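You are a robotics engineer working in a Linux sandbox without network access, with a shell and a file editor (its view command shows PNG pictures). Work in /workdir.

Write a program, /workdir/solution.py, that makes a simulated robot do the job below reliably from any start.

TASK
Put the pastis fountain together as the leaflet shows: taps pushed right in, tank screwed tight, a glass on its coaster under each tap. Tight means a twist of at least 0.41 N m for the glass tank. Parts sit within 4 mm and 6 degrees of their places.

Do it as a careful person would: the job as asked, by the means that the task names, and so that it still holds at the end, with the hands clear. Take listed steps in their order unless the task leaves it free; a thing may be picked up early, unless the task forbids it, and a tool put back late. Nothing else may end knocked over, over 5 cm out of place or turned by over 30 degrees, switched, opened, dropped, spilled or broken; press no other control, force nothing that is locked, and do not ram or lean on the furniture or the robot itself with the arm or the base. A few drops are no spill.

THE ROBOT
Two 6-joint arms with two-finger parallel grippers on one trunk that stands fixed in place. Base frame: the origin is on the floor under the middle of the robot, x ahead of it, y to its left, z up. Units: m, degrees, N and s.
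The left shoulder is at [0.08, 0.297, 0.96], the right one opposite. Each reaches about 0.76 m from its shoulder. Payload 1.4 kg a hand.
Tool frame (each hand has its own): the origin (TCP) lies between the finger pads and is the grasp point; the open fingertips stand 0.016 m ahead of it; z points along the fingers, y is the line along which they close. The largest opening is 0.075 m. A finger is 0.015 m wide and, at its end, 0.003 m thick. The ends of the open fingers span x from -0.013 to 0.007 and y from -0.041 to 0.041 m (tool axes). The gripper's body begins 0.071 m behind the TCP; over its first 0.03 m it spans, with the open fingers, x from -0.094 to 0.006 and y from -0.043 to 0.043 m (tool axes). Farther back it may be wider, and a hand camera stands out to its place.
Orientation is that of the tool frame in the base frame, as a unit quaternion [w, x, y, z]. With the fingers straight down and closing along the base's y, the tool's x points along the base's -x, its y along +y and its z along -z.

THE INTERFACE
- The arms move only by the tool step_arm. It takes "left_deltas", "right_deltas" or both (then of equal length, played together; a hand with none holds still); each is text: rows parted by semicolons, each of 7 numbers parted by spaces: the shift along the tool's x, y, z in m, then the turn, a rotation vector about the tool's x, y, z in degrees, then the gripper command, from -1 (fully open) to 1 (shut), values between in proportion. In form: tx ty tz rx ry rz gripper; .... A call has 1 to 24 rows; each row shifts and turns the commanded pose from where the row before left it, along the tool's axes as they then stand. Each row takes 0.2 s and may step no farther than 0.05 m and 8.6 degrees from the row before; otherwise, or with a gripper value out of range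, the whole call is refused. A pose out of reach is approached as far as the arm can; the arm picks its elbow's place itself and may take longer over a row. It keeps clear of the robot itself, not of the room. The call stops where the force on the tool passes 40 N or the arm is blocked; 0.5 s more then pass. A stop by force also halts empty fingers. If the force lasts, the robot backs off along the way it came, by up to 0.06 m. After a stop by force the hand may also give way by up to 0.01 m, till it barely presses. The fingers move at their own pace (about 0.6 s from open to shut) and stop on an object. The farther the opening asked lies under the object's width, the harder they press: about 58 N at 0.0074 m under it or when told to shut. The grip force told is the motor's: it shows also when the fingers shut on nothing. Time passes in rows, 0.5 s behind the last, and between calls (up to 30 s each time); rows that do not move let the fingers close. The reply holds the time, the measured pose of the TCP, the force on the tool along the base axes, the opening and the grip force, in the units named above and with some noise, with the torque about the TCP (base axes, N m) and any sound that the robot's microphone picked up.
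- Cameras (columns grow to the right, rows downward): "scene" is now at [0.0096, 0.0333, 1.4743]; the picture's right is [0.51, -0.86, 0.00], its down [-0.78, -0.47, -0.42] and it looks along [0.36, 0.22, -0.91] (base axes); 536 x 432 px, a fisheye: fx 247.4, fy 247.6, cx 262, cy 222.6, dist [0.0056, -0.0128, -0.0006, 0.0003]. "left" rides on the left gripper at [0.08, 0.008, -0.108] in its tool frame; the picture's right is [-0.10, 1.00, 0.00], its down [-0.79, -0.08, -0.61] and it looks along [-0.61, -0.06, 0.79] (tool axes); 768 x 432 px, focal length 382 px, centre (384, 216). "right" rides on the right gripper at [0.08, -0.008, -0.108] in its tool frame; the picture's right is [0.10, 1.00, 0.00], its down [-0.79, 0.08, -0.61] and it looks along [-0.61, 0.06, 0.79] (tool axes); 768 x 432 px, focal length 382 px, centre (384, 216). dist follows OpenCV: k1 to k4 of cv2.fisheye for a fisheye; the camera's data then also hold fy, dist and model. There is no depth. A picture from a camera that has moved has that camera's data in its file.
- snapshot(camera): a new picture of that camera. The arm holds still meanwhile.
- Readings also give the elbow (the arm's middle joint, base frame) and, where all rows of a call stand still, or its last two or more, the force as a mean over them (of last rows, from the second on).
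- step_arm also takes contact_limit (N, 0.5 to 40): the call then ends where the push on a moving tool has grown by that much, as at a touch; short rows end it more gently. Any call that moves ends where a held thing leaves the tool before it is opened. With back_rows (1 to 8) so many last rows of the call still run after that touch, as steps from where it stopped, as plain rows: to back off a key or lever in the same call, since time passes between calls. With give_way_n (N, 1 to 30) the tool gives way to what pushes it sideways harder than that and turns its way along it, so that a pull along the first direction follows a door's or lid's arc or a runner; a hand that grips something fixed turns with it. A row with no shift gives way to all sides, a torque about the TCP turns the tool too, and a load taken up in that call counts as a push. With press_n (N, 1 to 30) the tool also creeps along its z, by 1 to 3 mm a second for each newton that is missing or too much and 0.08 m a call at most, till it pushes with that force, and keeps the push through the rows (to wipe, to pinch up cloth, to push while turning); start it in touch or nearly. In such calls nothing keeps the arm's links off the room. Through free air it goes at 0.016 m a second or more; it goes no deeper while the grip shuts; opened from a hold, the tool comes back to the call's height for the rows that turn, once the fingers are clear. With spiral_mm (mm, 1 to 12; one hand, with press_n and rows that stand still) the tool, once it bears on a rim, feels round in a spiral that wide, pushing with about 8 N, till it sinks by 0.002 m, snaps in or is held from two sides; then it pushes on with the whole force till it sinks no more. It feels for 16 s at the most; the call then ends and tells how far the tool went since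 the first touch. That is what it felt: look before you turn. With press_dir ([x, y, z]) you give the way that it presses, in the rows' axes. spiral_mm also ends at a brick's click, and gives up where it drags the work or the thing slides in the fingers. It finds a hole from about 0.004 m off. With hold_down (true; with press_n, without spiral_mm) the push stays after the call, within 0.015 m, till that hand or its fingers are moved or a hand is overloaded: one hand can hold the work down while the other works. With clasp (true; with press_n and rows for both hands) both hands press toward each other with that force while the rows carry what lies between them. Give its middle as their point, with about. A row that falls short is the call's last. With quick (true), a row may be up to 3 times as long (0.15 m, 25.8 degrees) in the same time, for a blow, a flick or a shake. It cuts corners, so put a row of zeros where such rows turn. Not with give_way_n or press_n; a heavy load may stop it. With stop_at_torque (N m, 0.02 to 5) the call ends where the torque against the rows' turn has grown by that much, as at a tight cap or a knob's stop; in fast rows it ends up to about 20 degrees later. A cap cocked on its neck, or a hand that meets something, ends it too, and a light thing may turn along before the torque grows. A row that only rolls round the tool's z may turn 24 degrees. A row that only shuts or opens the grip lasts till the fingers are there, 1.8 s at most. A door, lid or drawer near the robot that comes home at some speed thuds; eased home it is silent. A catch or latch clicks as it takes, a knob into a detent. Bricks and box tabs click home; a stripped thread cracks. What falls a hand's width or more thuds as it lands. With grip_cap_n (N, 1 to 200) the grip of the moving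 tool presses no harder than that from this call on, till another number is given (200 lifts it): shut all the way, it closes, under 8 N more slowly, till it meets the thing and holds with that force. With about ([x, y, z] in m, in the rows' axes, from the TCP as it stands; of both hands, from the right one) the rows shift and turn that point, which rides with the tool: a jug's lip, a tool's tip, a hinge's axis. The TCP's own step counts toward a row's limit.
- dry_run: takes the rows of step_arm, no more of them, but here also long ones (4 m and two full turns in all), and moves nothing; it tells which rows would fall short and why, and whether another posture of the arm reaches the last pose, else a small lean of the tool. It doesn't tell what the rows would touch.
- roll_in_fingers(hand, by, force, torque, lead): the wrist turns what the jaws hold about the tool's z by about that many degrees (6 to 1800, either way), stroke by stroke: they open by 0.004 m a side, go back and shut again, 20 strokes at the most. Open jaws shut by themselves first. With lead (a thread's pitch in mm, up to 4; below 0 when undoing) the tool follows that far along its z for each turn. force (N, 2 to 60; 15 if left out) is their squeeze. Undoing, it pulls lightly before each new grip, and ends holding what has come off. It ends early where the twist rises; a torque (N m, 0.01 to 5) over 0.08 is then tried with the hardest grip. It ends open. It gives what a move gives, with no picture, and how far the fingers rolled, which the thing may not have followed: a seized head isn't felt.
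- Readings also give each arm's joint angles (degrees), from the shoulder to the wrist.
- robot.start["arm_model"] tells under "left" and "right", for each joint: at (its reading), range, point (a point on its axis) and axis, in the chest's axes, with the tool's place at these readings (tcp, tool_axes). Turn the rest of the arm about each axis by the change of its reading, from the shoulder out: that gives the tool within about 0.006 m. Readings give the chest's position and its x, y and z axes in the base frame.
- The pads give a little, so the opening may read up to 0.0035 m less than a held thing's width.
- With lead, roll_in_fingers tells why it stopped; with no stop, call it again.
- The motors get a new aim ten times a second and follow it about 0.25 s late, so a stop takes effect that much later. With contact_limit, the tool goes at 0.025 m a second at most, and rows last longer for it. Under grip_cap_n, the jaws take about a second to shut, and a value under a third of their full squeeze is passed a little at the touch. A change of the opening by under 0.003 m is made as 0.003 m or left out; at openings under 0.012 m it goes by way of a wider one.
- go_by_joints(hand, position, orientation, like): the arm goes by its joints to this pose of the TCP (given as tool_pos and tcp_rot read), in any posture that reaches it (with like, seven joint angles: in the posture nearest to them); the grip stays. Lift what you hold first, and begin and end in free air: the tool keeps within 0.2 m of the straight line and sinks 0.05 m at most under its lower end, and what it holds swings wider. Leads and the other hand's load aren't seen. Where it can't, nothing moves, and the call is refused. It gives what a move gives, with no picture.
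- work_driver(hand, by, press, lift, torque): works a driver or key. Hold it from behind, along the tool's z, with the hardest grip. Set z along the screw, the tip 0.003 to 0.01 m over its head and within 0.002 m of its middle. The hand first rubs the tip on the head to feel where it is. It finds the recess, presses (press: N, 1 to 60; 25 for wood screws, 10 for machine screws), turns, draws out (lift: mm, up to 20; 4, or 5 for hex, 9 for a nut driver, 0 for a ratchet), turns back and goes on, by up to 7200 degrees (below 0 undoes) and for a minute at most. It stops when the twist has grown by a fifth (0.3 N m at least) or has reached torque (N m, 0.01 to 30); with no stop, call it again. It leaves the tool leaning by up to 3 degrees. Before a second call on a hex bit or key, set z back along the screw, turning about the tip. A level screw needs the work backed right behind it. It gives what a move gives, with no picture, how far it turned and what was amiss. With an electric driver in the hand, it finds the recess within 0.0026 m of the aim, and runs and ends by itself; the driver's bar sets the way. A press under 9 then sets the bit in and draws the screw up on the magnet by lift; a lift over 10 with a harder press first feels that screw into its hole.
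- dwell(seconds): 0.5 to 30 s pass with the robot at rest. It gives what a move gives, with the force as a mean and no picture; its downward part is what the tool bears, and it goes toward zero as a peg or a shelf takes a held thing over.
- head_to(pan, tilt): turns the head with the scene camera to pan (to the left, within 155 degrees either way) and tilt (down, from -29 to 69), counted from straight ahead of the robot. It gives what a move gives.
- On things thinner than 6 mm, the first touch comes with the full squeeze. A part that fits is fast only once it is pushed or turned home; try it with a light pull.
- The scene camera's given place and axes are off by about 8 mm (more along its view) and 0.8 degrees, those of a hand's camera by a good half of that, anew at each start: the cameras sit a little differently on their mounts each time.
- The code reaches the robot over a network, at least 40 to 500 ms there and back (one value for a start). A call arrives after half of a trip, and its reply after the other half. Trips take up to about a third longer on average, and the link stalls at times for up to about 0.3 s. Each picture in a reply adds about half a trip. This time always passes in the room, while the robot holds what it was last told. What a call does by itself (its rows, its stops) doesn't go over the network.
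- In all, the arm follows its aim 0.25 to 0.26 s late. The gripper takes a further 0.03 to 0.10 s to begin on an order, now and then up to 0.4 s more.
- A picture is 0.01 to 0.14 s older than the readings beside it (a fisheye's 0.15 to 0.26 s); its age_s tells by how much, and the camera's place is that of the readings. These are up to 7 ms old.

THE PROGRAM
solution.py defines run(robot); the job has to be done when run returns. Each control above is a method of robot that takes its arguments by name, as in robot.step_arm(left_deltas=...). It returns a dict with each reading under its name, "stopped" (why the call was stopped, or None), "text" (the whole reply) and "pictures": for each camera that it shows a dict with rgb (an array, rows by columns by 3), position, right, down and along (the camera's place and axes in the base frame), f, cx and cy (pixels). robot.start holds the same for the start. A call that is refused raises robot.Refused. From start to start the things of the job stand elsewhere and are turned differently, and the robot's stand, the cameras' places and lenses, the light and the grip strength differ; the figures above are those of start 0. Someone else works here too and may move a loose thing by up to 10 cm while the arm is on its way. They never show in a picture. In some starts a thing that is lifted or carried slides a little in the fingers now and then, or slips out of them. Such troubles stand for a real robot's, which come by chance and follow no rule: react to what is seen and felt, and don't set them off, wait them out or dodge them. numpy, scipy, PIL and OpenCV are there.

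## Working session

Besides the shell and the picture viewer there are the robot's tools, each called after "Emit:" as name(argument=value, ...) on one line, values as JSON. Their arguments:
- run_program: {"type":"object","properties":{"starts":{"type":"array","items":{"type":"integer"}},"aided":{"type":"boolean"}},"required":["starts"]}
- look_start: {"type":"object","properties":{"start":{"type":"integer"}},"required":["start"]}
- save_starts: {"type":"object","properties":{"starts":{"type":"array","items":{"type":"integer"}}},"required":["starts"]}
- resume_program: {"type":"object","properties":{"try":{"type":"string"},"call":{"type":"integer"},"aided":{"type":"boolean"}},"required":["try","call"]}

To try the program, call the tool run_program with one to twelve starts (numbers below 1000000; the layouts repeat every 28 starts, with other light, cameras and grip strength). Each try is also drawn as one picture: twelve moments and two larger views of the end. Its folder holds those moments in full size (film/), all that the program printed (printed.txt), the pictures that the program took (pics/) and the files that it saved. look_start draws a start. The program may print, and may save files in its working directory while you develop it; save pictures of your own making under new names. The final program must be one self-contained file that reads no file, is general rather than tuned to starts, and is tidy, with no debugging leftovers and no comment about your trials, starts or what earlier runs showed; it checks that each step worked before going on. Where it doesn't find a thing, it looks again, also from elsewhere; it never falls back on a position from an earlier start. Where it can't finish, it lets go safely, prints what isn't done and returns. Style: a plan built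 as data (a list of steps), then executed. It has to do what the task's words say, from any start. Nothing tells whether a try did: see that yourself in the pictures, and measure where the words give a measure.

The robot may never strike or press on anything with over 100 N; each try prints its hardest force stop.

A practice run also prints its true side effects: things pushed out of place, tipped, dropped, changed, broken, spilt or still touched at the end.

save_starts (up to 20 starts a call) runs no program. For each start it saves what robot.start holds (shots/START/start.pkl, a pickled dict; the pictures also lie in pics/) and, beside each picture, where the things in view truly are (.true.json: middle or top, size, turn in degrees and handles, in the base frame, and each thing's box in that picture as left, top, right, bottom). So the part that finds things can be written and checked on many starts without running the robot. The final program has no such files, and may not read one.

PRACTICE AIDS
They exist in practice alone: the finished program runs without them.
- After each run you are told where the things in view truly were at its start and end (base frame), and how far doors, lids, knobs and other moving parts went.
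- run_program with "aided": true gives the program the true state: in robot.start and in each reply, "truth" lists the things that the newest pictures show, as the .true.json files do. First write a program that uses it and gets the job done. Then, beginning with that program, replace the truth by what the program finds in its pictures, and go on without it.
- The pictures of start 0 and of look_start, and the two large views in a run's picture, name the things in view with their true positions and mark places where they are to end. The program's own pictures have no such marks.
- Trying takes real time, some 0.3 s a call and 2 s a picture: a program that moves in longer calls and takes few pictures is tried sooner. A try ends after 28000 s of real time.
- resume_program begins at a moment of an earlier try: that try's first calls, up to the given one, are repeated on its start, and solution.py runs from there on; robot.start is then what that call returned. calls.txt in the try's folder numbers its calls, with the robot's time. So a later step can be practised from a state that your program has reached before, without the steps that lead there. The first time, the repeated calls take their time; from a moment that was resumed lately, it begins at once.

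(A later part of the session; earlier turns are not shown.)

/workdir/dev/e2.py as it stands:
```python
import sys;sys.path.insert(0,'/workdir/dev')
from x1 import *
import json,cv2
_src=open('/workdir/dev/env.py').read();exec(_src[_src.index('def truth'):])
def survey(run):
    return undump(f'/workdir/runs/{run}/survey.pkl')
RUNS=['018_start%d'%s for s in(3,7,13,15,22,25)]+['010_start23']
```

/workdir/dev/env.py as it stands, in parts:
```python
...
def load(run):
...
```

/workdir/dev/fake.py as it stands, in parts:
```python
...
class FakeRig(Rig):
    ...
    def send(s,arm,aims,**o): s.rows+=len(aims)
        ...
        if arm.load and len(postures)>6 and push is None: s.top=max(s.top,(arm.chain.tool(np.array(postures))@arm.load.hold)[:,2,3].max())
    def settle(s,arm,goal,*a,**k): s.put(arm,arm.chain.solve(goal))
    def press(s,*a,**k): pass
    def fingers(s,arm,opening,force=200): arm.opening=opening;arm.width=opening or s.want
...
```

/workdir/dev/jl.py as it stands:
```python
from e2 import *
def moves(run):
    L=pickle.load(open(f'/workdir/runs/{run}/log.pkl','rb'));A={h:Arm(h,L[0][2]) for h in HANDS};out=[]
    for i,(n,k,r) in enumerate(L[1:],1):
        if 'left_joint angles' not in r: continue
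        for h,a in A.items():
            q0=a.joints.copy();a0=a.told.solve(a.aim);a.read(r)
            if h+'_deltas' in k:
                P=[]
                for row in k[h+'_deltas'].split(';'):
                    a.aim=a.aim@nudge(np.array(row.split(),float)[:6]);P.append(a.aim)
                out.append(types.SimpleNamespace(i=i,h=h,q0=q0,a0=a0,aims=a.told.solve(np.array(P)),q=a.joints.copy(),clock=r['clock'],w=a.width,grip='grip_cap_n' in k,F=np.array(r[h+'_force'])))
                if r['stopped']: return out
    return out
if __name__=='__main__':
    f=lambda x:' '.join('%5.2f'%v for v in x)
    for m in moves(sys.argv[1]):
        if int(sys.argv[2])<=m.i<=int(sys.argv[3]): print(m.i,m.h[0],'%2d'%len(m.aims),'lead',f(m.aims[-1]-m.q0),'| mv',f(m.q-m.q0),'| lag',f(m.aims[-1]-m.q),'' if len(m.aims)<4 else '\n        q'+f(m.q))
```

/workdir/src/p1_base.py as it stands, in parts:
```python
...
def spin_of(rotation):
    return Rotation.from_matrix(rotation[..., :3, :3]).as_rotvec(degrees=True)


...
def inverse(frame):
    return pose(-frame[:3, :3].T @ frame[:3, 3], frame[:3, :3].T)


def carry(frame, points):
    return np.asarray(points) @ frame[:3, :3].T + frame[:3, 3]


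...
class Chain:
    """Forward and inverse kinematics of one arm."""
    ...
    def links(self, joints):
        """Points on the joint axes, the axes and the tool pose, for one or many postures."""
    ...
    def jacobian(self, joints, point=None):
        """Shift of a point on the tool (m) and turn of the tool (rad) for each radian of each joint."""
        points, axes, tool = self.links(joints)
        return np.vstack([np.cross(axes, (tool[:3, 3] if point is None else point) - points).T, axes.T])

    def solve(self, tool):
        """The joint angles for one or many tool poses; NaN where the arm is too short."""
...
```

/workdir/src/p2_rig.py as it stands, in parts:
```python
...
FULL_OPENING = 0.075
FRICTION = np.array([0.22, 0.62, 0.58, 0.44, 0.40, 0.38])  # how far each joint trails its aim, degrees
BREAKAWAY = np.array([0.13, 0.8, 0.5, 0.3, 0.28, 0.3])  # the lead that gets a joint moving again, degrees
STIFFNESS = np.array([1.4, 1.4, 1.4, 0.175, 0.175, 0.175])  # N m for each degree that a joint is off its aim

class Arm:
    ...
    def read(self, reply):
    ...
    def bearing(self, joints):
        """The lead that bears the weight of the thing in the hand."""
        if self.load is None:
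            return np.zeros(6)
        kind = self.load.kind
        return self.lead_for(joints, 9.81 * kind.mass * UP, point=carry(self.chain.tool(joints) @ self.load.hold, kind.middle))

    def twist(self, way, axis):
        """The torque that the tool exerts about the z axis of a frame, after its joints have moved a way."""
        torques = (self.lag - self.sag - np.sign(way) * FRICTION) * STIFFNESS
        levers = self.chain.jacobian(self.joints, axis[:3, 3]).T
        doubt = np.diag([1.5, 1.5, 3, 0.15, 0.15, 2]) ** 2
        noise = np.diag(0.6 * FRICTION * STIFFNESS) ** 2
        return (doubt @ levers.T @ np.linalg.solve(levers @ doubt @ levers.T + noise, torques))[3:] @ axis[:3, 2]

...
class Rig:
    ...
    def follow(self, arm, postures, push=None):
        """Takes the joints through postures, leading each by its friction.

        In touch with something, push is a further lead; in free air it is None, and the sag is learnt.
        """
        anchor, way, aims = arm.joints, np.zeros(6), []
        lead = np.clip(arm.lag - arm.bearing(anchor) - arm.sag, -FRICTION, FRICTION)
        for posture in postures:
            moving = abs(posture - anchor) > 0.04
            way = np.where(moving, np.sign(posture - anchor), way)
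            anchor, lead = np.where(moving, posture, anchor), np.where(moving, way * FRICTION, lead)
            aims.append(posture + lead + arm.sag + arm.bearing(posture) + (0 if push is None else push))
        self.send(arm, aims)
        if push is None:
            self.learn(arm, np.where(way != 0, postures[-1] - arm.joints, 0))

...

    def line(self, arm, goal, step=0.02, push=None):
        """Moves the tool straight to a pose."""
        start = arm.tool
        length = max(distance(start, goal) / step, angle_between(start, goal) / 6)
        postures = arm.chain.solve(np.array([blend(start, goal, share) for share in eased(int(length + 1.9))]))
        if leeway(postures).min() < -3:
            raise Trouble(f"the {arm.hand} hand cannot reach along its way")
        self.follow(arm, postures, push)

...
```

```bash
cd /workdir && sed -n 1,200p runs/019_start4/log.txt | cut -c1-150 | tail -120
```

```text
170    refit coaster 0.47 n184 [0.7 2.2 0.0] [-0.1 0.0 0.0] sd [0.5 0.2 0.5 0.5 0.6 2.0]
172    settle 1 [-0.3 0.0 0.1] [-0.2 -0.2 -0.0]
173    held glass 0.49 n591 [0.0 -0.0 0.0] [-0.0 -0.0 0.0] sd [0.1 0.1 0.2 0.9 0.1 1.6]
173    refit coaster 0.53 n243 [-0.4 -0.1 -0.7] [-0.0 0.3 0.0] sd [0.3 0.1 0.4 0.4 0.4 2.0]
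173    offset out 15.8 aside 0.1 turn 0.5 true [0.0 0.0 15.0] tilt 0/0
177    held glass 0.50 n570 [-0.2 0.1 0.1] [0.2 0.2 -0.0] sd [0.1 0.1 0.2 0.9 0.1 1.6]
177    refit coaster 0.52 n287 [-0.5 -1.6 0.4] [-0.1 -0.1 0.0] sd [0.3 0.1 0.3 0.3 0.3 2.0]
177    offset out 0.8 aside 1.1 turn 0.1 true [2.0 0.0 0.0] tilt 0/0
180    refit coaster 0.50 n235 [-0.4 0.1 0.1] [0.1 0.2 -0.0] sd [0.4 0.2 0.4 0.4 0.4 2.0]
180    refit glass 0.48 n598 [-0.3 0.0 0.3] [0.2 0.2 -0.0] sd [0.2 0.1 0.2 0.1 0.1 2.0]
180    offset out 0.9 aside 1.0 turn 0.1 true [2.0 0.0 0.0] tilt 0/0
CHECKPOINT near glass call 181
181 STEP tap block clock 269 real 544
181   take block left grip 0 lean 30 [0.465 0.608 0.765] tilt 1
184    refit block 0.67 n260 [-0.6 3.0 -0.1] [0.2 0.1 0.3] sd [0.3 0.3 0.3 0.3 0.3 0.6]
189    settle 3 [0.4 -0.1 0.6] [0.1 -0.2 -0.1]
190    shut w 56.0 33N
192    held block 0.65 n240 [-0.4 -0.0 -0.0] [0.3 -0.0 -0.0] sd [0.2 0.1 0.3 0.6 0.3 0.5]
195    held block 0.61 n241 [0.1 -0.1 0.0] [-0.4 -0.3 0.2] sd [0.2 0.1 0.3 0.6 0.3 0.5]
195    refit foot 0.70 n229 [-4.5 0.4 0.3] [-1.1 -0.3 0.1] sd [0.2 0.6 0.6 0.1 0.1 0.2]
202    settle 6 [1.0 -0.9 0.3] [-0.1 -0.2 -0.2]
203    held block 0.62 n241 [0.0 0.1 0.1] [-0.2 -0.0 -0.1] sd [0.2 0.1 0.3 0.6 0.3 0.5]
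203    refit foot 0.75 n280 [0.6 1.2 -0.1] [-0.0 -0.1 0.0] sd [0.1 0.5 0.5 0.1 0.1 0.1]
203    offset out 22.4 aside 2.2 turn 0.4 true [1.0 -2.0 23.5] tilt 0/0
204    settle 1 [0.0 -0.5 -0.1] [-0.2 0.1 -0.0]
205    held block 0.62 n241 [-0.0 0.0 -0.0] [0.2 0.1 -0.1] sd [0.2 0.1 0.3 0.6 0.3 0.5]
205    refit foot 0.75 n274 [0.7 1.3 0.5] [0.1 -0.1 0.2] sd [0.1 0.6 0.5 0.1 0.1 0.1]
205    offset out 21.4 aside 1.8 turn 0.4 true [0.0 -1.0 22.5] tilt 0/0
211    settle 6 [-1.3 -0.3 -1.0] [0.1 0.5 -0.1]
212    held block 0.62 n242 [-0.0 0.0 0.0] [-0.1 -0.0 -0.1] sd [0.2 0.1 0.3 0.6 0.3 0.5]
212    refit foot 0.72 n275 [-0.4 -0.7 0.2] [-0.0 0.0 -0.1] sd [0.1 0.5 0.5 0.1 0.1 0.1]
212    offset out 20.8 aside 0.9 turn 0.5 true [-1.0 1.0 21.5] tilt 1/0
216    held block 0.62 n241 [0.0 -0.1 -0.1] [0.1 -0.1 0.3] sd [0.2 0.1 0.3 0.6 0.3 0.5]
216    refit foot 0.67 n256 [0.3 0.4 -1.0] [0.2 0.2 -0.0] sd [0.1 0.4 0.3 0.1 0.1 0.1]
216    offset out 0.2 aside 0.4 turn 0.5 true [0.0 0.0 0.5] tilt 0/0
219    refit foot 0.69 n206 [-0.2 -0.4 0.1] [-0.0 -0.1 -0.1] sd [0.1 0.5 0.5 0.1 0.1 0.1]
219    refit block 0.61 n259 [-0.3 -0.2 0.0] [-0.0 0.1 -0.3] sd [0.1 0.4 0.3 0.3 0.4 0.6]
219    offset out 0.1 aside 0.6 turn 0.2 true [0.0 0.0 0.5] tilt 0/0
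CHECKPOINT tap block call 220
220 STEP far tap clock 314 real 654
220   take tap left grip 2 lean 36 [0.480 -0.110 0.772] tilt 0
223    refit tap 0.46 n374 [2.3 -1.6 3.4] [-0.7 -0.5 0.1] sd [0.1 0.6 0.4 0.5 0.3 0.2]
230    settle 6 [-2.8 2.4 -4.2] [0.6 0.8 0.0]
231    shut w 25.1 55N
233    held tap 0.23 n250 [0.4 -1.2 3.7] [-5.0 -0.0 0.4] sd [0.5 0.2 0.7 0.6 0.9 0.4]
235    held tap 0.52 n249 [3.2 -0.4 1.4] [0.9 4.0 -1.1] sd [0.3 0.1 0.5 0.5 0.5 0.3]
235    refit block 0.62 n99 [0.6 1.0 1.3] [0.1 0.8 0.4] sd [0.3 0.1 0.3 0.3 0.2 0.3]
238    settle 2 [0.0 -0.0 0.2] [0.1 0.3 -0.0]
239    held tap 0.54 n162 [-0.1 0.1 0.1] [-0.1 1.1 -0.1] sd [0.5 0.2 0.7 0.6 0.8 0.5]
239    refit block 0.59 n170 [-0.7 -2.2 -1.0] [0.2 -0.7 -0.0] sd [0.2 0.1 0.2 0.3 0.3 0.3]
239    offset out 22.1 aside 2.5 turn 2.2 true [21.8 2.8 0.6] tilt 2/0
245    settle 6 [0.5 0.0 -0.6] [0.5 1.1 0.2]
246    held tap 0.55 n156 [-0.3 -0.0 0.1] [-0.2 0.5 0.0] sd [0.5 0.2 0.8 0.7 0.8 0.5]
246    refit block 0.58 n177 [0.5 0.5 0.2] [-0.1 -0.1 -0.2] sd [0.2 0.1 0.2 0.3 0.3 0.3]
246    offset out 21.6 aside 0.6 turn 1.8 true [21.8 -0.2 -1.4] tilt 1/0
250    held tap 0.46 n85 [0.4 -0.1 -0.0] [-0.4 2.3 0.2] sd [0.9 0.3 1.2 1.3 1.7 1.1]
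250    refit block 0.61 n219 [0.1 -0.3 -0.5] [0.1 -0.2 -0.1] sd [0.2 0.1 0.1 0.3 0.3 0.2]
250    offset out -0.3 aside 0.8 turn 2.2 true [-0.2 0.8 -0.4] tilt 2/0
253    refit block 0.64 n206 [-0.6 -0.4 -0.2] [-0.0 0.2 0.1] sd [0.4 0.1 0.3 0.4 0.4 0.3]
253    refit tap 0.36 n146 [-1.5 -0.1 -0.3] [0.2 0.0 0.1] sd [1.1 0.2 0.6 0.5 0.7 1.3]
253    offset out -1.3 aside 0.8 turn 2.0 true [-0.2 0.8 -1.4] tilt 2/0
CHECKPOINT far tap call 254
254 STEP near tap clock 351 real 724
254   take tap left grip 0 lean 28 [0.399 -0.109 0.774] tilt 1
257    refit tap 0.54 n430 [0.3 -2.2 3.2] [-0.1 0.8 -0.1] sd [0.4 0.1 0.4 0.2 0.5 0.3]
262    settle 4 [-0.2 0.1 0.4] [0.3 0.2 0.1]
263    shut w 5.1 55N
265    held tap 0.48 n251 [2.2 0.2 2.1] [0.4 -0.1 0.8] sd [0.3 0.1 0.5 0.3 0.5 0.3]
267    held tap 0.50 n247 [0.2 -0.2 -0.3] [-0.4 0.3 -0.4] sd [0.3 0.1 0.5 0.3 0.5 0.3]
267    refit block 0.67 n324 [1.2 1.0 -0.8] [-0.2 0.2 -0.3] sd [0.1 0.2 0.2 0.3 0.2 0.3]
274    settle 6 [-0.4 -0.0 0.3] [-0.1 -0.2 0.1]
275    held tap 0.53 n248 [0.0 -0.0 -0.0] [-0.1 0.0 -0.1] sd [0.3 0.1 0.4 0.3 0.5 0.3]
275    refit block 0.63 n322 [-0.5 -0.4 -0.2] [0.0 0.2 -0.0] sd [0.1 0.2 0.2 0.3 0.2 0.3]
275    offset out 21.8 aside 0.4 turn 0.4 true [-21.8 0.2 -0.4] tilt 1/0
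279    held tap 0.52 n187 [-0.1 0.1 0.1] [-0.4 -0.1 -0.4] sd [0.4 0.1 0.7 0.4 0.6 0.5]
279    refit block 0.56 n288 [0.4 -0.5 0.4] [-0.2 0.0 0.1] sd [0.1 0.3 0.2 0.3 0.2 0.4]
279    offset out 0.1 aside 1.4 turn 0.5 true [0.2 0.2 -0.4] tilt 0/0
282    refit block 0.58 n283 [-0.1 0.6 -0.0] [-0.0 -0.3 0.1] sd [0.1 0.4 0.3 0.3 0.3 0.4]
282    refit tap 0.44 n257 [-0.8 -0.1 -1.7] [0.0 -1.8 -0.5] sd [0.1 0.6 0.6 0.5 0.3 0.5]
282    offset out 0.6 aside 0.6 turn 2.0 true [0.2 0.2 -1.4] tilt 2/0
CHECKPOINT near tap call 283
283 STEP seal clock 385 real 789
283   take seal left grip 0 lean 30 [0.401 0.536 0.758] tilt 0
286    refit seal 0.70 n190 [1.4 2.6 -1.1] [0.3 0.7 -0.0] sd [0.7 0.4 0.5 0.5 0.4 2.0]
294    settle 6 [-0.6 -0.8 -0.8] [-0.2 0.2 0.0]
295    shut w 36.9 3N
297    held seal 0.73 n135 [1.2 1.0 1.1] [0.7 0.0 -0.2] sd [0.6 0.1 1.0 1.0 0.5 1.6]
299    held seal 0.66 n135 [0.2 -0.0 -0.2] [-0.0 -0.0 0.0] sd [0.6 0.2 1.0 1.0 0.5 1.6]
299    refit block 0.59 n253 [-0.5 -1.5 0.1] [0.3 0.0 -0.5] sd [0.5 0.2 0.4 0.3 0.3 0.2]
306    settle 6 [0.4 -0.1 1.2] [0.1 -0.2 -0.0]
307    held seal 0.69 n135 [0.2 -0.1 -0.1] [0.0 0.0 -0.0] sd [0.6 0.2 1.0 1.0 0.5 1.6]
307    refit block 0.58 n217 [0.9 0.4 0.1] [0.3 -0.0 -0.3] sd [0.4 0.2 0.4 0.3 0.4 0.2]
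307    offset out 19.0 aside 0.5 turn 0.2 true [-1.0 -0.0 19.5] tilt 0/0
311    held seal 0.75 n94 [-0.3 0.3 0.1] [0.4 0.2 -0.0] sd [0.6 0.2 1.0 1.0 0.6 1.6]
311    refit block 0.64 n159 [0.5 1.3 0.1] [-0.2 -0.6 0.3] sd [0.4 0.2 0.3 0.3 0.4 0.3]
311    offset out -0.3 aside 0.8 turn 0.6 true [-0.0 -0.0 0.5] tilt 0/0
314    refit block 0.58 n156 [-0.8 -1.4 -0.1] [0.0 -0.0 -0.1] sd [0.6 0.2 0.5 0.3 0.5 0.3]
314    refit seal 0.69 n113 [-1.5 -1.2 0.2] [-0.2 -0.2 -0.0] sd [0.8 0.3 0.5 0.5 0.5 2.0]
314    offset out -0.0 aside 0.2 turn 0.4 true [-0.0 -0.0 -0.5] tilt 0/0
CHECKPOINT seal call 315
315 STEP tank clock 423 real 854
315   take tank left grip 0 lean 38 [0.506 0.485 0.794] tilt 1
318    refit tank 0.59 n436 [1.3 1.9 0.8] [0.2 -0.7 -0.0] sd [0.3 0.1 0.2 0.1 0.1 2.0]
320    settle 1 [0.0 0.4 0.7] [0.2 -0.4 -0.0]
321    shut w 56.4 28N
323    held tank 0.51 n462 [0.1 0.3 -1.4] [-0.3 -1.9 0.2] sd [0.1 0.1 0.2 1.1 0.1 1.4]
327    held tank 0.50 n197 [-0.8 1.6 0.2] [1.4 -0.4 0.0] sd [0.3 0.8 0.3 1.2 0.4 1.7]
327    refit block 0.59 n124 [-0.7 3.5 1.0] [0.3 0.2 -0.5] sd [0.3 1.4 0.5 0.6 0.5 1.4]
331    settle 3 [0.2 -0.4 0.1] [0.0 0.3 -0.0]
332    held tank 0.55 n226 [-0.5 -2.7 -0.3] [-0.0 0.4 0.0] sd [0.2 0.7 0.2 1.2 0.3 1.6]
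332    refit block 0.59 n122 [-0.2 0.7 -0.2] [0.3 0.1 -0.1] sd [0.3 1.4 0.5 0.6 0.5 1.3]
332    offset out 15.6 aside 3.8 turn 0.6 true [0.2 -2.8 15.6] tilt 1/0
338    settle 6 [-0.6 0.8 -0.4] [0.4 0.5 -0.0]
339    held tank 0.56 n219 [0.1 0.1 0.0] [0.3 0.1 -0.0] sd [0.2 0.7 0.2 1.2 0.3 1.6]
339    refit block 0.60 n116 [-0.1 0.2 -0.2] [0.1 -0.0 0.1] sd [0.3 1.4 0.5 0.6 0.5 1.4]
339    offset out 15.3 aside 1.4 turn 0.9 true [0.2 1.2 15.6] tilt 1/0
340    settle 1 [0.1 0.3 -0.0] [0.3 0.5 0.2]
341    held tank 0.54 n218 [-0.2 0.1 0.0] [0.1 -0.0 -0.0] sd [0.2 0.7 0.2 1.2 0.3 1.6]
341    refit block 0.60 n115 [0.0 0.1 -0.1] [0.2 0.1 -0.0] sd [0.3 1.4 0.5 0.6 0.5 1.4]
341    offset out 15.6 aside 0.6 turn 0.5 true [1.2 0.2 15.6] tilt 1/0
```

```bash
cd /workdir/dev && python3 jl.py 019_start4 220 250; cat ../runs/021_start4/log.txt | head -60
```

```text
221 l  1 lead -0.27 -1.32 -0.01 -0.08 -0.50 -0.41 | mv -0.09 -0.18  0.01 -0.01 -0.20 -0.00 | lag -0.18 -1.14 -0.02 -0.07 -0.30 -0.41 
222 l 13 lead 23.16 18.25 -9.01 -27.68  0.48 29.24 | mv 23.43 17.49 -8.73 -27.13  0.99 28.90 | lag -0.27  0.76 -0.28 -0.55 -0.51  0.35 
        q37.02 61.56 47.87 47.18 61.89 -46.70
224 l  4 lead  2.06  7.93 -6.30 -3.03  0.82  2.54 | mv  1.79  7.18 -6.17 -2.25  0.70  2.21 | lag  0.27  0.75 -0.14 -0.78  0.12  0.33 
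        q38.81 68.75 41.70 44.94 62.59 -44.49
225 l  1 lead  0.25  0.62  1.17 -0.84 -0.58  0.01 | mv  0.01 -0.07  1.06 -1.07 -0.29 -0.01 | lag  0.24  0.69  0.11  0.23 -0.28  0.02 
226 l  1 lead  0.26 -0.44 -0.89  0.93 -0.16  0.22 | mv -0.01  0.08 -0.97  1.15 -0.00  0.01 | lag  0.26 -0.51  0.08 -0.21 -0.16  0.21 
227 l  1 lead  0.34  0.56  1.02 -0.96  0.07  0.03 | mv  0.04  0.03  0.31 -0.61 -0.01  0.10 | lag  0.31  0.52  0.71 -0.35  0.08 -0.06 
228 l  1 lead  0.33  0.06  0.34  0.18 -0.01 -0.25 | mv  0.04  0.15 -0.71  1.16  0.03 -0.11 | lag  0.29 -0.10  1.05 -0.98 -0.04 -0.14 
229 l  1 lead  0.32  0.52  1.48 -1.88  0.02 -0.08 | mv  0.00 -0.04  0.18 -1.10 -0.00  0.00 | lag  0.32  0.56  1.30 -0.79  0.02 -0.08 
230 l  1 lead  0.33  0.33  1.47 -0.03 -0.04  0.03 | mv  0.07  0.38  0.21  1.02 -0.02  0.01 | lag  0.27 -0.05  1.26 -1.06 -0.02  0.02 
231 l  1 lead  0.27 -0.05  1.26 -1.06 -0.02  0.02 | mv -0.00 -0.03  0.15 -0.28  0.00  0.00 | lag  0.27 -0.02  1.11 -0.78 -0.02  0.02 
232 l  4 lead  0.29 -2.26 -4.79  4.56 -0.01  0.02 | mv  0.17 -0.56 -4.93  5.00  0.20  0.10 | lag  0.12 -1.70  0.14 -0.44 -0.22 -0.08 
        q39.12 68.69 37.00 50.21 62.49 -44.40
234 l 15 lead -18.84 -19.00 17.33 -2.02 36.86 60.98 | mv -18.61 -19.65 17.21 -1.62 36.50 60.60 | lag -0.22  0.65  0.13 -0.40  0.35  0.38 
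        q20.51 49.03 54.20 48.59 99.00 16.20
236 l  3 lead  0.91 -8.41 15.54 -12.11  1.86  2.13 | mv  0.60 -7.06 14.52 -10.85  1.30  1.70 | lag  0.31 -1.35  1.02 -1.26  0.55  0.44 
237 l  1 lead  0.16 -1.44 -0.31  0.53  0.51  0.39 | mv  0.01 -0.45  0.31  0.49  0.09  0.10 | lag  0.15 -0.99 -0.62  0.04  0.42  0.28 
238 l  1 lead  0.13 -0.62  0.47 -0.02  0.36  0.12 | mv  0.01 -0.04  0.09  0.21  0.10 -0.00 | lag  0.11 -0.58  0.38 -0.24  0.27  0.12 
240 l  1 lead  0.82 -1.05  1.01 -1.50  1.47  0.62 | mv  0.56 -0.03  0.69 -0.90  0.91  0.40 | lag  0.26 -1.02  0.32 -0.61  0.55  0.22 
241 l  1 lead  0.27 -1.41  0.48 -0.79  0.80 -0.30 | mv  0.02 -0.03 -0.01 -0.04  0.09 -0.09 | lag  0.25 -1.38  0.49 -0.75  0.71 -0.21 
242 l  1 lead  0.25 -1.44  0.62 -0.80  0.81 -0.01 | mv  0.01  0.01 -0.00 -0.01 -0.00  0.00 | lag  0.24 -1.46  0.62 -0.79  0.81 -0.01 
243 l  1 lead  0.26 -1.52  0.66 -0.79  0.91 -0.01 | mv  0.05 -0.31  0.37 -0.43  0.42 -0.00 | lag  0.21 -1.22  0.30 -0.36  0.50 -0.01 
244 l  1 lead  0.19 -1.30  0.75 -0.72  0.02 -0.04 | mv  0.04  0.05  0.10 -0.07 -0.11  0.00 | lag  0.14 -1.36  0.65 -0.64  0.14 -0.04 
245 l  1 lead  0.09 -1.49  0.63 -0.49  0.36 -0.06 | mv -0.02 -0.01  0.00  0.01  0.11 -0.00 | lag  0.11 -1.48  0.63 -0.50  0.25 -0.06 
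247 l  6 lead  1.36 -8.17 12.55 -7.53  1.18  0.73 | mv  1.04 -6.92 11.93 -6.96  0.59  0.60 | lag  0.33 -1.25  0.62 -0.57  0.59  0.13 
        q22.83 34.26 82.21 30.03 102.49 18.90
248 l  3 lead  1.13 -0.10  1.77 10.20 -2.38 -0.04 | mv  0.11 -0.08  0.32  0.41 -0.20 -0.10 | lag  1.02 -0.02  1.45  9.78 -2.18  0.06 
249 l  3 lead  0.14 -0.52  0.19 -0.17  0.24 -0.02 | mv -0.15 -0.00  0.01 -0.79  0.22 -0.00 | lag  0.29 -0.51  0.19  0.62  0.02 -0.01 
roll
  mv  0.00  0.00  0.00  0.00  0.00  0.00 | lag  0.34  0.42 -0.03 -0.15  0.35  0.60
  mv  0.03  0.02  0.01 -0.00 -0.01  0.00 | lag  0.31  0.40 -0.04 -0.15  0.36  0.71
  mv  0.02 -0.02  0.01 -0.08  0.09  0.30 | lag  0.29  0.42 -0.05 -0.07  0.27  0.53
  mv  0.00  0.01  0.00 -0.00  0.00 -0.00 | lag  0.29  0.41 -0.05 -0.07  0.27  0.65
  mv  0.00  0.04 -0.08  0.09 -0.10  0.30 | lag  0.29  0.37  0.03 -0.16  0.37  0.47
  mv -0.01  0.01 -0.01 -0.01  0.00 -0.00 | lag  0.30  0.37  0.04 -0.15  0.36  0.59
  mv  0.08 -0.07  0.06 -0.11  0.21  0.30 | lag  0.22  0.43 -0.02 -0.04  0.16  0.42
  mv -0.03  0.02  0.02  0.01 -0.09 -0.00 | lag  0.24  0.41 -0.04 -0.05  0.25  0.54
  mv  0.00  0.05 -0.08  0.09  0.00  0.40 | lag  0.24  0.36  0.05 -0.14  0.25  0.26
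  mv -0.00 -0.01 -0.00  0.00 -0.00  0.00 | lag  0.24  0.37  0.05 -0.14  0.25  0.38
  mv  0.01  0.00 -0.00 -0.00 -0.00  0.00 | lag  0.23  0.36  0.05 -0.14  0.25  0.50
  mv  0.00  0.00  0.00  0.00  0.00  0.00 | lag  0.23  0.36  0.05 -0.14  0.25  0.62
  mv -0.00 -0.01  0.00  0.01  0.00  0.30 | lag  0.23  0.38  0.05 -0.14  0.25  0.44
  mv  0.01  0.05 -0.02  0.00 -0.00  0.10 | lag  0.22  0.32  0.08 -0.15  0.26  0.46
j0
  mv -0.04 -0.01 -0.01  0.20  0.01  0.10 | lag  0.24  0.33  0.09 -0.24  0.16  0.05
  mv  0.07 -0.03  0.03 -0.01  0.01 -0.00 | lag  0.22  0.36  0.06 -0.23  0.15  0.06
  mv  0.00  0.00  0.00  0.00  0.00  0.00 | lag  0.26  0.36  0.06 -0.23  0.15  0.06
  mv  0.09 -0.01  0.02  0.03  0.00 -0.00 | lag  0.20  0.37  0.04 -0.26  0.15  0.06
  mv  0.01  0.02 -0.03  0.01 -0.00  0.00 | lag  0.24  0.35  0.07 -0.27  0.15  0.06
  mv  0.01  0.00 -0.00 -0.00 -0.00  0.00 | lag  0.27  0.35  0.07 -0.26  0.16  0.06
  mv  0.09 -0.04 -0.01 -0.15  0.00 -0.00 | lag  0.21  0.38  0.08 -0.12  0.15  0.06
  mv  0.03  0.03  0.01 -0.01 -0.01  0.00 | lag  0.22  0.36  0.08 -0.11  0.16  0.05
  mv  0.02 -0.00  0.00  0.00 -0.01  0.00 | lag  0.24  0.36  0.07 -0.12  0.17  0.05
  mv  0.00  0.01  0.00 -0.00  0.00 -0.00 | lag  0.28  0.35  0.07 -0.11  0.17  0.05
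  mv  0.15  0.03 -0.02  0.01  0.02 -0.00 | lag  0.17  0.32  0.09 -0.13  0.16  0.06
  mv  0.01  0.00 -0.00 -0.00 -0.00  0.00 | lag  0.20  0.32  0.10 -0.12  0.16  0.06
  mv  0.00  0.01  0.00 -0.00  0.00 -0.00 | lag  0.24  0.31  0.09 -0.12  0.16  0.06
  mv  0.06 -0.04  0.08 -0.05  0.01  0.10 | lag  0.22  0.34  0.02 -0.07  0.15 -0.04
radial
  mv -0.00 -0.00 -0.01 -0.01  0.00 -0.00 | lag  0.20  1.00 -1.02  0.66  0.15 -0.04
  mv  0.05  0.23 -0.38  0.10 -0.02  0.00 | lag  0.15  0.87 -0.84  0.66  0.17 -0.05
  mv -0.00  0.09 -0.20  0.11 -0.00 -0.00 | lag  0.15  0.88 -0.85  0.65  0.17 -0.05
  mv -0.00  0.01 -0.01 -0.01  0.00 -0.00 | lag  0.15  0.97 -1.04  0.77  0.17 -0.05
  mv  0.00  0.08 -0.23  0.08 -0.00  0.00 | lag  0.15  0.99 -1.01  0.79  0.17 -0.05
  mv  0.00  0.16 -0.34  0.18 -0.00  0.00 | lag  0.15  0.92 -0.88  0.70  0.17 -0.05
  mv  0.01  0.12 -0.27  0.22 -0.00  0.00 | lag  0.14  0.90 -0.80  0.59  0.17 -0.05
  mv  0.01  0.12 -0.25  0.14 -0.00  0.00 | lag  0.13  0.88 -0.75  0.55  0.17 -0.05
  mv -0.01  0.31 -0.62  0.27  0.00 -0.00 | lag  0.14  0.66 -0.33  0.37  0.17 -0.05
  mv -0.01  0.04 -0.02  0.02  0.00 -0.00 | lag  0.15  0.73 -0.52  0.46  0.17 -0.05
  mv  0.00  0.00  0.00  0.00  0.00  0.00 | lag  0.15  0.83 -0.72  0.56  0.17 -0.05
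  mv  0.01  0.00 -0.00 -0.00 -0.00  0.00 | lag  0.14  0.93 -0.91  0.66  0.17 -0.05
  mv  0.00  0.12 -0.24  0.15 -0.00 -0.00 | lag  0.14  0.90 -0.88  0.61  0.17 -0.05
  mv  0.01  0.07 -0.25  0.06  0.03 -0.01 | lag  0.13  0.93 -0.82  0.65  0.14 -0.04
  mv -0.02 -0.01 -0.03  0.07 -0.03  0.01 | lag  0.15  1.04 -0.99  0.68  0.17 -0.05
  mv  0.02  0.36 -0.65  0.32  0.03 -0.01 | lag  0.13  0.79 -0.54  0.46  0.14 -0.04
radial roll detour
  mv  0.04  0.21 -0.47  0.43  0.19 -0.20 | lag  0.09  0.68 -0.27  0.13 -0.05  0.16
  mv  0.01  0.06 -0.04  0.08 -0.00  0.00 | lag  0.08  0.72 -0.43  0.15 -0.04  0.16
  mv -0.05  0.22 -0.54  0.35 -0.08 -0.20 | lag  0.14  0.60 -0.10 -0.10  0.04  0.36
  mv  0.08  0.23 -0.44  0.15  0.07  0.11 | lag  0.06  0.47  0.14 -0.15 -0.03  0.25
  mv  0.02 -0.04  0.05 -0.04 -0.01  0.10 | lag  0.03  0.60 -0.11 -0.01 -0.03  0.15
  mv -0.05  0.17 -0.59  0.23 -0.08 -0.10 | lag  0.08  0.53  0.28 -0.14  0.06  0.26
  mv  0.00  0.07 -0.08  0.18 -0.00  0.00 | lag  0.08  0.56  0.16 -0.23  0.06  0.26
  mv  0.05  0.04 -0.06  0.07  0.11  0.10 | lag  0.02  0.62  0.02 -0.19 -0.06  0.16
  mv -0.03 -0.00 -0.01 -0.01 -0.02  0.11 | lag  0.06  0.72 -0.17 -0.09 -0.03  0.05
  mv  0.05  0.28 -0.41  0.21  0.01 -0.10 | lag  0.00  0.54  0.05 -0.19 -0.05  0.16
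  mv -0.01 -0.03  0.02 -0.02  0.00 -0.00 | lag  0.02  0.68 -0.17 -0.07 -0.05  0.16
  mv -0.05  0.05 -0.13  0.09 -0.02  0.00 | lag  0.06  0.73 -0.24 -0.07 -0.04  0.15
```

```bash
cd /workdir/dev && cat > jl2.py <<'E'
from jl import *
L=pickle.load(open(f'/workdir/runs/{sys.argv[1]}/log.pkl','rb'));ch={h:Chain(h,L[0][2]['chest position']) for h in HANDS}
f=lambda x:' '.join('%5.2f'%v for v in x)
for m in moves(sys.argv[1]):
    if int(sys.argv[2])<=m.i<=int(sys.argv[3]):
        r=L[m.i][2];W=np.r_[r[m.h+'_force'],r[m.h+'_wrist_torque']];t=-ch[m.h].jacobian(m.q).T@W/STIFFNESS
        print(m.i,'daim',f(m.aims[-1]-m.a0),'| mv',f(m.q-m.q0),'| lag',f(m.aims[-1]-m.q),'| tau',f(t),'%.1f'%m.clock)
E
python3 jl2.py 019_start4 222 232; python3 jl2.py 021_start4 33 50; python3 - <<'E'
import pickle
L=pickle.load(open('/workdir/runs/019_start4/log.pkl','rb'))
for i in (227,228): print(L[i][1], {k:v for k,v in L[i][2].items() if k.startswith('left') or k=='text'})
E
```

```text
222 daim 23.34 19.39 -8.98 -27.61  0.78 29.66 | mv 23.43 17.49 -8.73 -27.13  0.99 28.90 | lag -0.27  0.76 -0.28 -0.55 -0.51  0.35 | tau -0.62 -1.29 -2.27 -15.77  1.25 -2.54 318.7
224 daim  2.34  7.18 -6.03 -2.48  1.33  2.19 | mv  1.79  7.18 -6.17 -2.25  0.70  2.21 | lag  0.27  0.75 -0.14 -0.78  0.12  0.33 | tau -0.24 -0.55 -1.16 -9.12  0.99 -1.35 320.5
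225 daim -0.03 -0.14  1.31 -0.06 -0.70 -0.32 | mv  0.01 -0.07  1.06 -1.07 -0.29 -0.01 | lag  0.24  0.69  0.11  0.23 -0.28  0.02 | tau  0.44  0.66  0.68  3.67 -0.79  0.38 321.3
226 daim  0.02 -1.13 -1.00  0.70  0.12  0.20 | mv -0.01  0.08 -0.97  1.15 -0.00  0.01 | lag  0.26 -0.51  0.08 -0.21 -0.16  0.21 | tau -0.30 -0.78 -1.30 -9.30  0.65 -1.09 322.2
227 daim  0.08  1.07  0.93 -0.74  0.23 -0.18 | mv  0.04  0.03  0.31 -0.61 -0.01  0.10 | lag  0.31  0.52  0.71 -0.35  0.08 -0.06 | tau -0.13 -0.21 -0.80 -6.91  0.62 -0.89 323.2
228 daim  0.02 -0.47 -0.37  0.52 -0.09 -0.19 | mv  0.04  0.15 -0.71  1.16  0.03 -0.11 | lag  0.29 -0.10  1.05 -0.98 -0.04 -0.14 | tau -0.07 -0.49 -0.61 -3.84  0.23 -0.55 324.1
229 daim  0.03  0.62  0.43 -0.90  0.06  0.06 | mv  0.00 -0.04  0.18 -1.10 -0.00  0.00 | lag  0.32  0.56  1.30 -0.79  0.02 -0.08 | tau  0.43  0.66  0.66  3.40 -1.06  0.30 325.0
230 daim  0.02 -0.23  0.17  0.75 -0.06  0.11 | mv  0.07  0.38  0.21  1.02 -0.02  0.01 | lag  0.27 -0.05  1.26 -1.06 -0.02  0.02 | tau -0.31  0.36  0.44  2.71  0.52  0.23 325.9
231 daim  0.00  0.00  0.00  0.00  0.00  0.00 | mv -0.00 -0.03  0.15 -0.28  0.00  0.00 | lag  0.27 -0.02  1.11 -0.78 -0.02  0.02 | tau -0.04  0.46  0.48  2.46  0.05  0.08 327.0
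232 daim  0.02 -2.24 -5.90  5.34  0.01 -0.00 | mv  0.17 -0.56 -4.93  5.00  0.20  0.10 | lag  0.12 -1.70  0.14 -0.44 -0.22 -0.08 | tau -0.09 -1.21 -1.22 -6.75 -0.06 -0.92 328.4
33 daim -0.00  2.00 -4.00  2.00 -0.00 -0.00 | mv  0.02  1.44 -3.15  1.38 -0.01  0.00 | lag  0.20  0.90 -0.84  0.55  0.15 -0.04 | tau  0.34 -0.41 -0.45 -2.09 -0.91  0.19 34.1
34 daim  0.00  0.10 -0.20  0.10  0.00  0.00 | mv -0.00 -0.00 -0.01 -0.01  0.00 -0.00 | lag  0.20  1.00 -1.03  0.66  0.15 -0.04 | tau -0.06 -0.66 -1.26 -7.63  0.12  0.45 35.0
35 daim  0.00  0.10 -0.20  0.10  0.00  0.00 | mv  0.05  0.23 -0.38  0.10 -0.02  0.00 | lag  0.15  0.87 -0.84  0.66  0.17 -0.05 | tau  0.08 -0.67 -1.34 -8.41 -0.16  0.31 35.8
36 daim  0.00  0.10 -0.20  0.10  0.00  0.00 | mv -0.00  0.09 -0.20  0.11 -0.00 -0.00 | lag  0.15  0.88 -0.85  0.65  0.17 -0.05 | tau -0.31 -0.67 -1.08 -6.05  0.83 -0.14 36.7
37 daim  0.00  0.10 -0.20  0.10  0.00  0.00 | mv -0.00  0.01 -0.01 -0.01  0.00 -0.00 | lag  0.15  0.97 -1.04  0.77  0.17 -0.05 | tau  0.00 -0.18 -0.91 -6.95  0.03 -0.04 37.5
38 daim  0.00  0.10 -0.20  0.10  0.00  0.00 | mv  0.00  0.08 -0.23  0.08 -0.00  0.00 | lag  0.15  0.99 -1.01  0.79  0.17 -0.05 | tau  0.16 -0.35 -0.99 -6.80 -0.49  0.14 38.4
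39 daim  0.00  0.10 -0.20  0.10  0.00  0.00 | mv  0.00  0.16 -0.34  0.18 -0.00  0.00 | lag  0.15  0.93 -0.88  0.70  0.17 -0.05 | tau -0.00 -0.41 -1.01 -6.71  0.14 -0.04 39.3
40 daim  0.00  0.10 -0.20  0.10  0.00  0.00 | mv  0.01  0.12 -0.27  0.22 -0.00  0.00 | lag  0.14  0.90 -0.81  0.59  0.17 -0.05 | tau  0.08 -0.70 -1.21 -7.20 -0.13  0.28 40.1
41 daim  0.00  0.10 -0.20  0.10  0.00  0.00 | mv  0.01  0.12 -0.25  0.14 -0.00  0.00 | lag  0.13  0.88 -0.75  0.55  0.17 -0.05 | tau -0.12 -0.63 -1.25 -7.70  0.29 -0.02 41.0
42 daim -0.00  0.10 -0.20  0.10 -0.00 -0.00 | mv -0.01  0.31 -0.62  0.27  0.00 -0.00 | lag  0.14  0.66 -0.34  0.38  0.17 -0.05 | tau  0.13  0.15  0.27  1.70 -0.58  0.35 41.9
43 daim -0.00  0.10 -0.20  0.10 -0.00 -0.00 | mv -0.01  0.04 -0.02  0.02  0.00 -0.00 | lag  0.15  0.73 -0.52  0.46  0.17 -0.05 | tau -0.03 -0.18 -0.61 -4.33  0.19 -0.11 42.7
44 daim -0.00  0.10 -0.20  0.10 -0.00 -0.00 | mv  0.00  0.00  0.00  0.00  0.00  0.00 | lag  0.15  0.83 -0.72  0.56  0.17 -0.05 | tau  0.29 -0.50 -0.92 -5.71 -0.72  0.15 43.6
45 daim -0.00  0.10 -0.20  0.10 -0.00 -0.00 | mv  0.01  0.00 -0.00 -0.00 -0.00  0.00 | lag  0.14  0.93 -0.92  0.66  0.17 -0.05 | tau  0.01 -0.36 -0.80 -5.14  0.25  0.06 44.4
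46 daim -0.00  0.10 -0.20  0.10 -0.00 -0.00 | mv  0.00  0.12 -0.24  0.15 -0.00 -0.00 | lag  0.14  0.90 -0.88  0.61  0.17 -0.05 | tau  0.00 -1.06 -1.58 -9.03 -0.06  0.06 45.3
47 daim -0.00  0.10 -0.20  0.10 -0.00 -0.00 | mv  0.01  0.07 -0.25  0.06  0.03 -0.01 | lag  0.13  0.93 -0.82  0.65  0.14 -0.04 | tau  0.15 -0.58 -1.18 -7.55 -0.13  0.17 46.1
48 daim -0.00  0.10 -0.20  0.10 -0.00 -0.00 | mv -0.02 -0.01 -0.03  0.07 -0.03  0.01 | lag  0.15  1.05 -0.99  0.68  0.17 -0.05 | tau -0.19 -0.51 -1.04 -6.58  0.50  0.08 47.0
49 daim -0.00  0.10 -0.20  0.10 -0.00 -0.00 | mv  0.02  0.36 -0.65  0.32  0.03 -0.01 | lag  0.13  0.79 -0.54  0.46  0.14 -0.04 | tau  0.14 -0.35 -0.93 -6.38 -0.45  0.07 47.9
50 daim  0.00  0.00  0.00  0.00  0.00  0.00 | mv  0.00  0.00  0.00  0.00  0.00  0.00 | lag  0.13  0.79 -0.54  0.46  0.14 -0.04 | tau  0.09 -0.56 -1.08 -6.87  0.03 -0.06 48.7
{'left_deltas': '0.011118 -0.003218 0.010512 0.662068 0.959976 -0.342533 -0.221333'} {'text': "clock: 323.2\nleft_tool_pos: [0.4853, -0.1067, 0.7972]\nleft_tcp_rot: [0.219, 0.668, 0.675, -0.223]\nleft_force: [-4.4, 3.8, 1.1]\nleft_wrist_torque: [0.01, -0.05, -0.01]\nleft_gripper_width: 0.046\nleft_finger_force: 0.1\nleft_joint angles: [38.8, 68.8, 0.0, 42.1, 44.4, 62.3, -44.4]\nleft_elbow: [0.267, 0.1328, 1.0561]\nright_tool_pos: [0.231, -0.516, 0.9711]\nright_tcp_rot: [0.072, 0.358, 0.929, -0.055]\nright_force: [0.4, -0.4, 0.5]\nright_wrist_torque: [0.02, 0.01, 0.01]\nright_gripper_width: 0.075\nright_finger_force: 0.1\nright_joint angles: [-49.5, 0.7, 0.0, 105.0, 64.0, 91.6, -7.4]\nright_elbow: [0.075, -0.3179, 1.2242]\nleft joints allow a turn about the tool's z of: [70.0, -30.0]\nchest position: [0.0001, 0.0001, 0.96]\nchest axes: [[1.0, 0.0, 0.0], [0.0, 1.0, 0.0], [0.0, 0.0, 1.0]]\nhead pan, tilt: [17.9, 67.3]",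 'left_tool_pos': [0.4853, -0.1067, 0.7972], 'left_tcp_rot': [0.219, 0.668, 0.675, -0.223], 'left_force': [-4.4, 3.8, 1.1], 'left_wrist_torque': [0.01, -0.05, -0.01], 'left_gripper_width': 0.046, 'left_finger_force': 0.1, 'left_joint angles': [38.8, 68.8, 0.0, 42.1, 44.4, 62.3, -44.4], 'left_elbow': [0.267, 0.1328, 1.0561], "left joints allow a turn about the tool's z of": [70.0, -30.0]}
{'left_deltas': '-0.004371 0.000465 -0.004418 -0.118159 -0.265571 0.349942 -0.221333'} {'text': "clock: 324.1\nleft_tool_pos: [0.4838, -0.1058, 0.7982]\nleft_tcp_rot: [0.214, 0.669, 0.676, -0.223]\nleft_force: [-2.1, 1.8, -0.4]\nleft_wrist_torque: [0.0, 0.02, -0.01]\nleft_gripper_width: 0.046\nleft_finger_force: 0.0\nleft_joint angles: [38.9, 68.9, 0.0, 41.4, 45.6, 62.3, -44.5]\nleft_elbow: [0.2669, 0.133, 1.0551]\nright_tool_pos: [0.231, -0.516, 0.9711]\nright_tcp_rot: [0.072, 0.358, 0.929, -0.055]\nright_force: [0.9, 0.0, -0.2]\nright_wrist_torque: [0.02, -0.02, -0.02]\nright_gripper_width: 0.075\nright_finger_force: 0.0\nright_joint angles: [-49.5, 0.7, 0.0, 105.0, 64.0, 91.6, -7.4]\nright_elbow: [0.075, -0.3179, 1.2242]\nleft joints allow a turn about the tool's z of: [70.0, -30.0]\nchest position: [0.0001, 0.0001, 0.96]\nchest axes: [[1.0, 0.0, 0.0], [0.0, 1.0, 0.0], [0.0, 0.0, 1.0]]\nhead pan, tilt: [17.9, 67.3]", 'left_tool_pos': [0.4838, -0.1058, 0.7982], 'left_tcp_rot': [0.214, 0.669, 0.676, -0.223], 'left_force': [-2.1, 1.8, -0.4], 'left_wrist_torque': [0.0, 0.02, -0.01], 'left_gripper_width': 0.046, 'left_finger_force': 0.0, 'left_joint angles': [38.9, 68.9, 0.0, 41.4, 45.6, 62.3, -44.5], 'left_elbow': [0.2669, 0.133, 1.0551], "left joints allow a turn about the tool's z of": [70.0, -30.0]}
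```

```bash
cd /workdir/dev && cat > j5.py <<'E'
from jl import *
np.set_printoptions(precision=2,suppress=True,linewidth=200)
def levers(ch,q):
    P,A,T=ch.links(q);g=np.array([0,0,-9.81]);pts=[(P[1]+P[2])/2,(P[2]+P[3])/2,P[4],carry(T,[-.03,0,-.1])];ms=[1.4,1.0,.7,.9];first=[1,2,3,5]
    return np.array([sum(m*np.cross(p-P[j],g)@A[j] for p,m,f in zip(pts,ms,first) if f>=j) for j in range(6)])
for run in ['019_start4','019_start1','018_start3','018_start7','018_start13','018_start22']:
    L=pickle.load(open(f'/workdir/runs/{run}/log.pkl','rb'));ch={h:Chain(h,L[0][2]['chest position']) for h in HANDS}
    for h in HANDS:
        M=[m for m in moves(run) if m.h==h and len(m.aims)>=3 and m.w>.04 and not(m.w<.0605 and m.w>.054)]
        out=[]
        for j in range(6):
            X,y=[],[]
            for m in M:
                d=m.aims[-1,j]-m.aims[-3,j]
                if abs(d)>.5 and np.sign(d)*(m.q[j]-m.q0[j])>1:
                    t=levers(ch[h],m.q)[j];s=np.sign(d);X.append([1,s,s*abs(t),t]);y.append(m.aims[-1,j]-m.q[j])
            X,y=np.array(X),np.array(y)
            if j not in(1,2): X=X[:,:2]
            c=np.linalg.lstsq(X,y,rcond=None)[0];out.append('%s %.2f'%(c,np.std(y-X@c)))
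        print(run[4:],h[0],len(M),'|'.join(out))
print(levers(ch['left'],np.array([20,49,54,48,99,16.])))
E
python3 j5.py
```

```text
start4 l 42 [0.03 0.25] 0.11|[-0.03  0.59  0.02 -0.01] 0.16|[-0.25  0.16  0.06  0.06] 0.35|[-0.26  0.48] 0.27|[0.02 0.4 ] 0.17|[0.04 0.4 ] 0.17
start4 r 18 [-0.    0.16] 0.07|[ 0.19  0.32  0.07 -0.05] 0.13|[ 0.43  1.52 -0.17 -0.07] 0.25|[-0.17  0.41] 0.19|[-0.01  0.48] 0.13|[-0.07  0.37] 0.18
start1 l 20 [0.05 0.25] 0.11|[ 0.29  0.17  0.07 -0.05] 0.16|[-0.85 -0.07  0.09  0.12] 0.17|[-0.02  0.34] 0.29|[0.11 0.44] 0.14|[0.04 0.35] 0.12
start1 r 19 [-0.05  0.2 ] 0.14|[-0.19  0.24  0.05  0.01] 0.17|[-1.68  0.57 -0.03  0.3 ] 0.23|[0.04 0.32] 0.17|[-0.05  0.34] 0.17|[-0.02  0.49] 0.16
start3 l 13 [0.03 0.31] 0.07|[ 0.62  0.38  0.06 -0.07] 0.20|[-1.25 -0.07  0.1   0.17] 0.29|[-0.01  0.55] 0.27|[-0.02  0.51] 0.12|[-0.01  0.42] 0.07
start3 r 14 [0.04 0.31] 0.09|[-0.74  1.28 -0.2   0.2 ] 0.17|[-1.37  1.48 -0.23  0.24] 0.31|[0.02 0.55] 0.29|[0.01 0.58] 0.08|[0.05 0.53] 0.12
start7 l 13 [-0.01  0.31] 0.11|[-1.48  1.07 -0.2   0.33] 0.13|[-1.69 -1.25  0.29  0.25] 0.30|[-0.14  0.38] 0.17|[0.12 0.37] 0.09|[0.03 0.37] 0.15
start7 r 14 [0.12 0.25] 0.07|[-1.3   1.48 -0.23  0.28] 0.17|[-0.22  2.12 -0.25  0.08] 0.24|[-0.13  0.43] 0.25|[0.03 0.55] 0.09|[0.14 0.49] 0.17
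start13 l 13 [0.04 0.3 ] 0.06|[-0.74  0.93 -0.13  0.2 ] 0.17|[-1.64 -3.14  0.63  0.23] 0.35|[-0.1   0.23] 0.31|[0.02 0.34] 0.12|[0.06 0.48] 0.12
start13 r 14 [-0.05  0.2 ] 0.18|[-0.52  1.23 -0.2   0.2 ] 0.15|[-4.77 -5.39  0.96  0.73] 0.29|[-0.03  0.33] 0.24|[0.04 0.54] 0.13|[-0.05  0.46] 0.24
start22 l 13 [-0.01  0.27] 0.08|[-0.16 -0.07  0.11  0.01] 0.16|[ 2.06  4.14 -0.61 -0.37] 0.16|[0.15 0.41] 0.11|[0.03 0.5 ] 0.09|[0.03 0.43] 0.15
start22 r 14 [-0.13  0.32] 0.08|[-1.36  1.76 -0.3   0.35] 0.19|[-1.05 -2.06  0.49  0.1 ] 0.41|[0.12 0.49] 0.28|[-0.09  0.6 ] 0.13|[0.1  0.51] 0.17
[ 0.   12.39  5.94  0.74 -0.05 -0.  ]
```

```bash
cd /workdir && python3 - <<'E'
import re
p='src/p2_rig.py';s=open(p).read()
s=s.replace('''FRICTION = np.array([0.22, 0.62, 0.58, 0.44, 0.40, 0.38])  # how far each joint trails its aim, degrees
BREAKAWAY = np.array([0.13, 0.8, 0.5, 0.3, 0.28, 0.3])  # the lead that gets a joint moving again, degrees
''','''FRICTION = np.array([0.24, 0.36, 0.56, 0.42, 0.44, 0.42])  # how far each joint trails its aim, degrees
''')
s=s.replace('''    def twist(self, way, axis):''','''    def friction(self, joints):
        """How far the joints trail their aims in a posture; the more they bear, the farther."""
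        reach = np.linalg.norm((self.told.links(joints)[0][4] - self.told.base)[:2])
        return FRICTION + [0, 0.95 * reach, 0, 0, 0, 0] + 0.05 * abs(self.bearing(joints))

    def twist(self, way, axis):''')
s=s.replace("np.sign(way) * FRICTION) * STIFFNESS","np.sign(way) * self.friction(self.joints)) * STIFFNESS")
s=s.replace("np.diag(0.6 * FRICTION * STIFFNESS) ** 2","np.diag(0.6 * self.friction(self.joints) * STIFFNESS) ** 2")
a=s.index('        anchor, way, aims = arm.joints');b=s.index('    def line(')
s=s[:a]+'''        anchor, run, aims = arm.joints, np.zeros(6), []
        way = np.clip((arm.lag - arm.bearing(anchor) - arm.sag) / arm.friction(anchor), -1, 1)
        for posture in postures:
            step = np.where(abs(posture - anchor) > 0.04, posture - anchor, 0)
            anchor, run = anchor + step, np.where(step * run < 0, step, run + step)
            way = np.where(run != 0, np.sign(run), way)
            aims.append(posture + way * arm.friction(posture) + arm.sag + arm.bearing(posture) + (0 if push is None else push))
        self.send(arm, aims)
        if push is None:
            arm.sag = arm.sag + np.where(abs(run) > 1, 0.2 * (postures[-1] - arm.joints), 0)

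'''+s[b:]
a=s.index('    def settle(');b=s.index('    def press(')
s=s[:a]+'''    def settle(self, arm, goal, free, point=(0, 0, 0), tolerance=0.0008):
        """Corrects the tool's pose until a point of it (in tool axes) is in place; along free that matters less."""
        weights = np.diag([1, 1, 1, 0.03, 0.03, 0.03]) - 0.6 * np.pad(np.outer(free, free), (0, 3))
        reluctance = np.diag([0.3, 1.2, 0.7, 0.3, 0.2, 0.1]) ** 2 / 1e6
        eagerness = np.full(6, 0.8)
        for turn in range(9):
            tool, before = arm.tool, arm.joints
            miss = weights @ np.r_[carry(goal, point) - carry(tool, point), np.radians(spin_of(goal @ inverse(tool)))]
            if np.linalg.norm(miss) < tolerance * (1 + turn / 8):
                return
            slope = weights @ arm.chain.jacobian(before, carry(tool, point)) * np.radians(1)
            step = np.linalg.solve(slope.T @ slope + reluctance, slope.T @ miss)
            way = np.sign(step) * (np.linalg.norm(slope * step, axis=0) > 0.2 * np.linalg.norm(miss))
            self.send(arm, [before + step + arm.sag + arm.bearing(before) + way * eagerness * arm.friction(before)])
            share = (arm.joints - before) / step
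            eagerness += abs(way) * (0.2 * (share < 0.3) - 0.2 * (share > 1.7))

'''+s[b:]
open(p,'w').write(s)
E
grep -n "settle" src/*.py dev/live.py dev/fake.py
```

```text
src/p2_rig.py:151:    def settle(self, arm, goal, free, point=(0, 0, 0), tolerance=0.0008):
src/p9_job.py:124:        self.rig.settle(arm, goal, 0.001)
src/p9_job.py:181:                self.rig.settle(arm, tool_at(step.depth + 0.005), point=thing.hold[:3, 3])
dev/live.py:62:@wrapm(Rig,'settle')
dev/live.py:64:    n=S.r.n;old(s,arm,goal,tolerance,point,**k);log('   settle %d'%(S.r.n-n),fmt((carry(arm.tool,point)-carry(goal,point))*1000),fmt(spin_of(arm.tool@inverse(goal))))
dev/fake.py:13:    def settle(s,arm,goal,*a,**k): s.put(arm,arm.chain.solve(goal))
```

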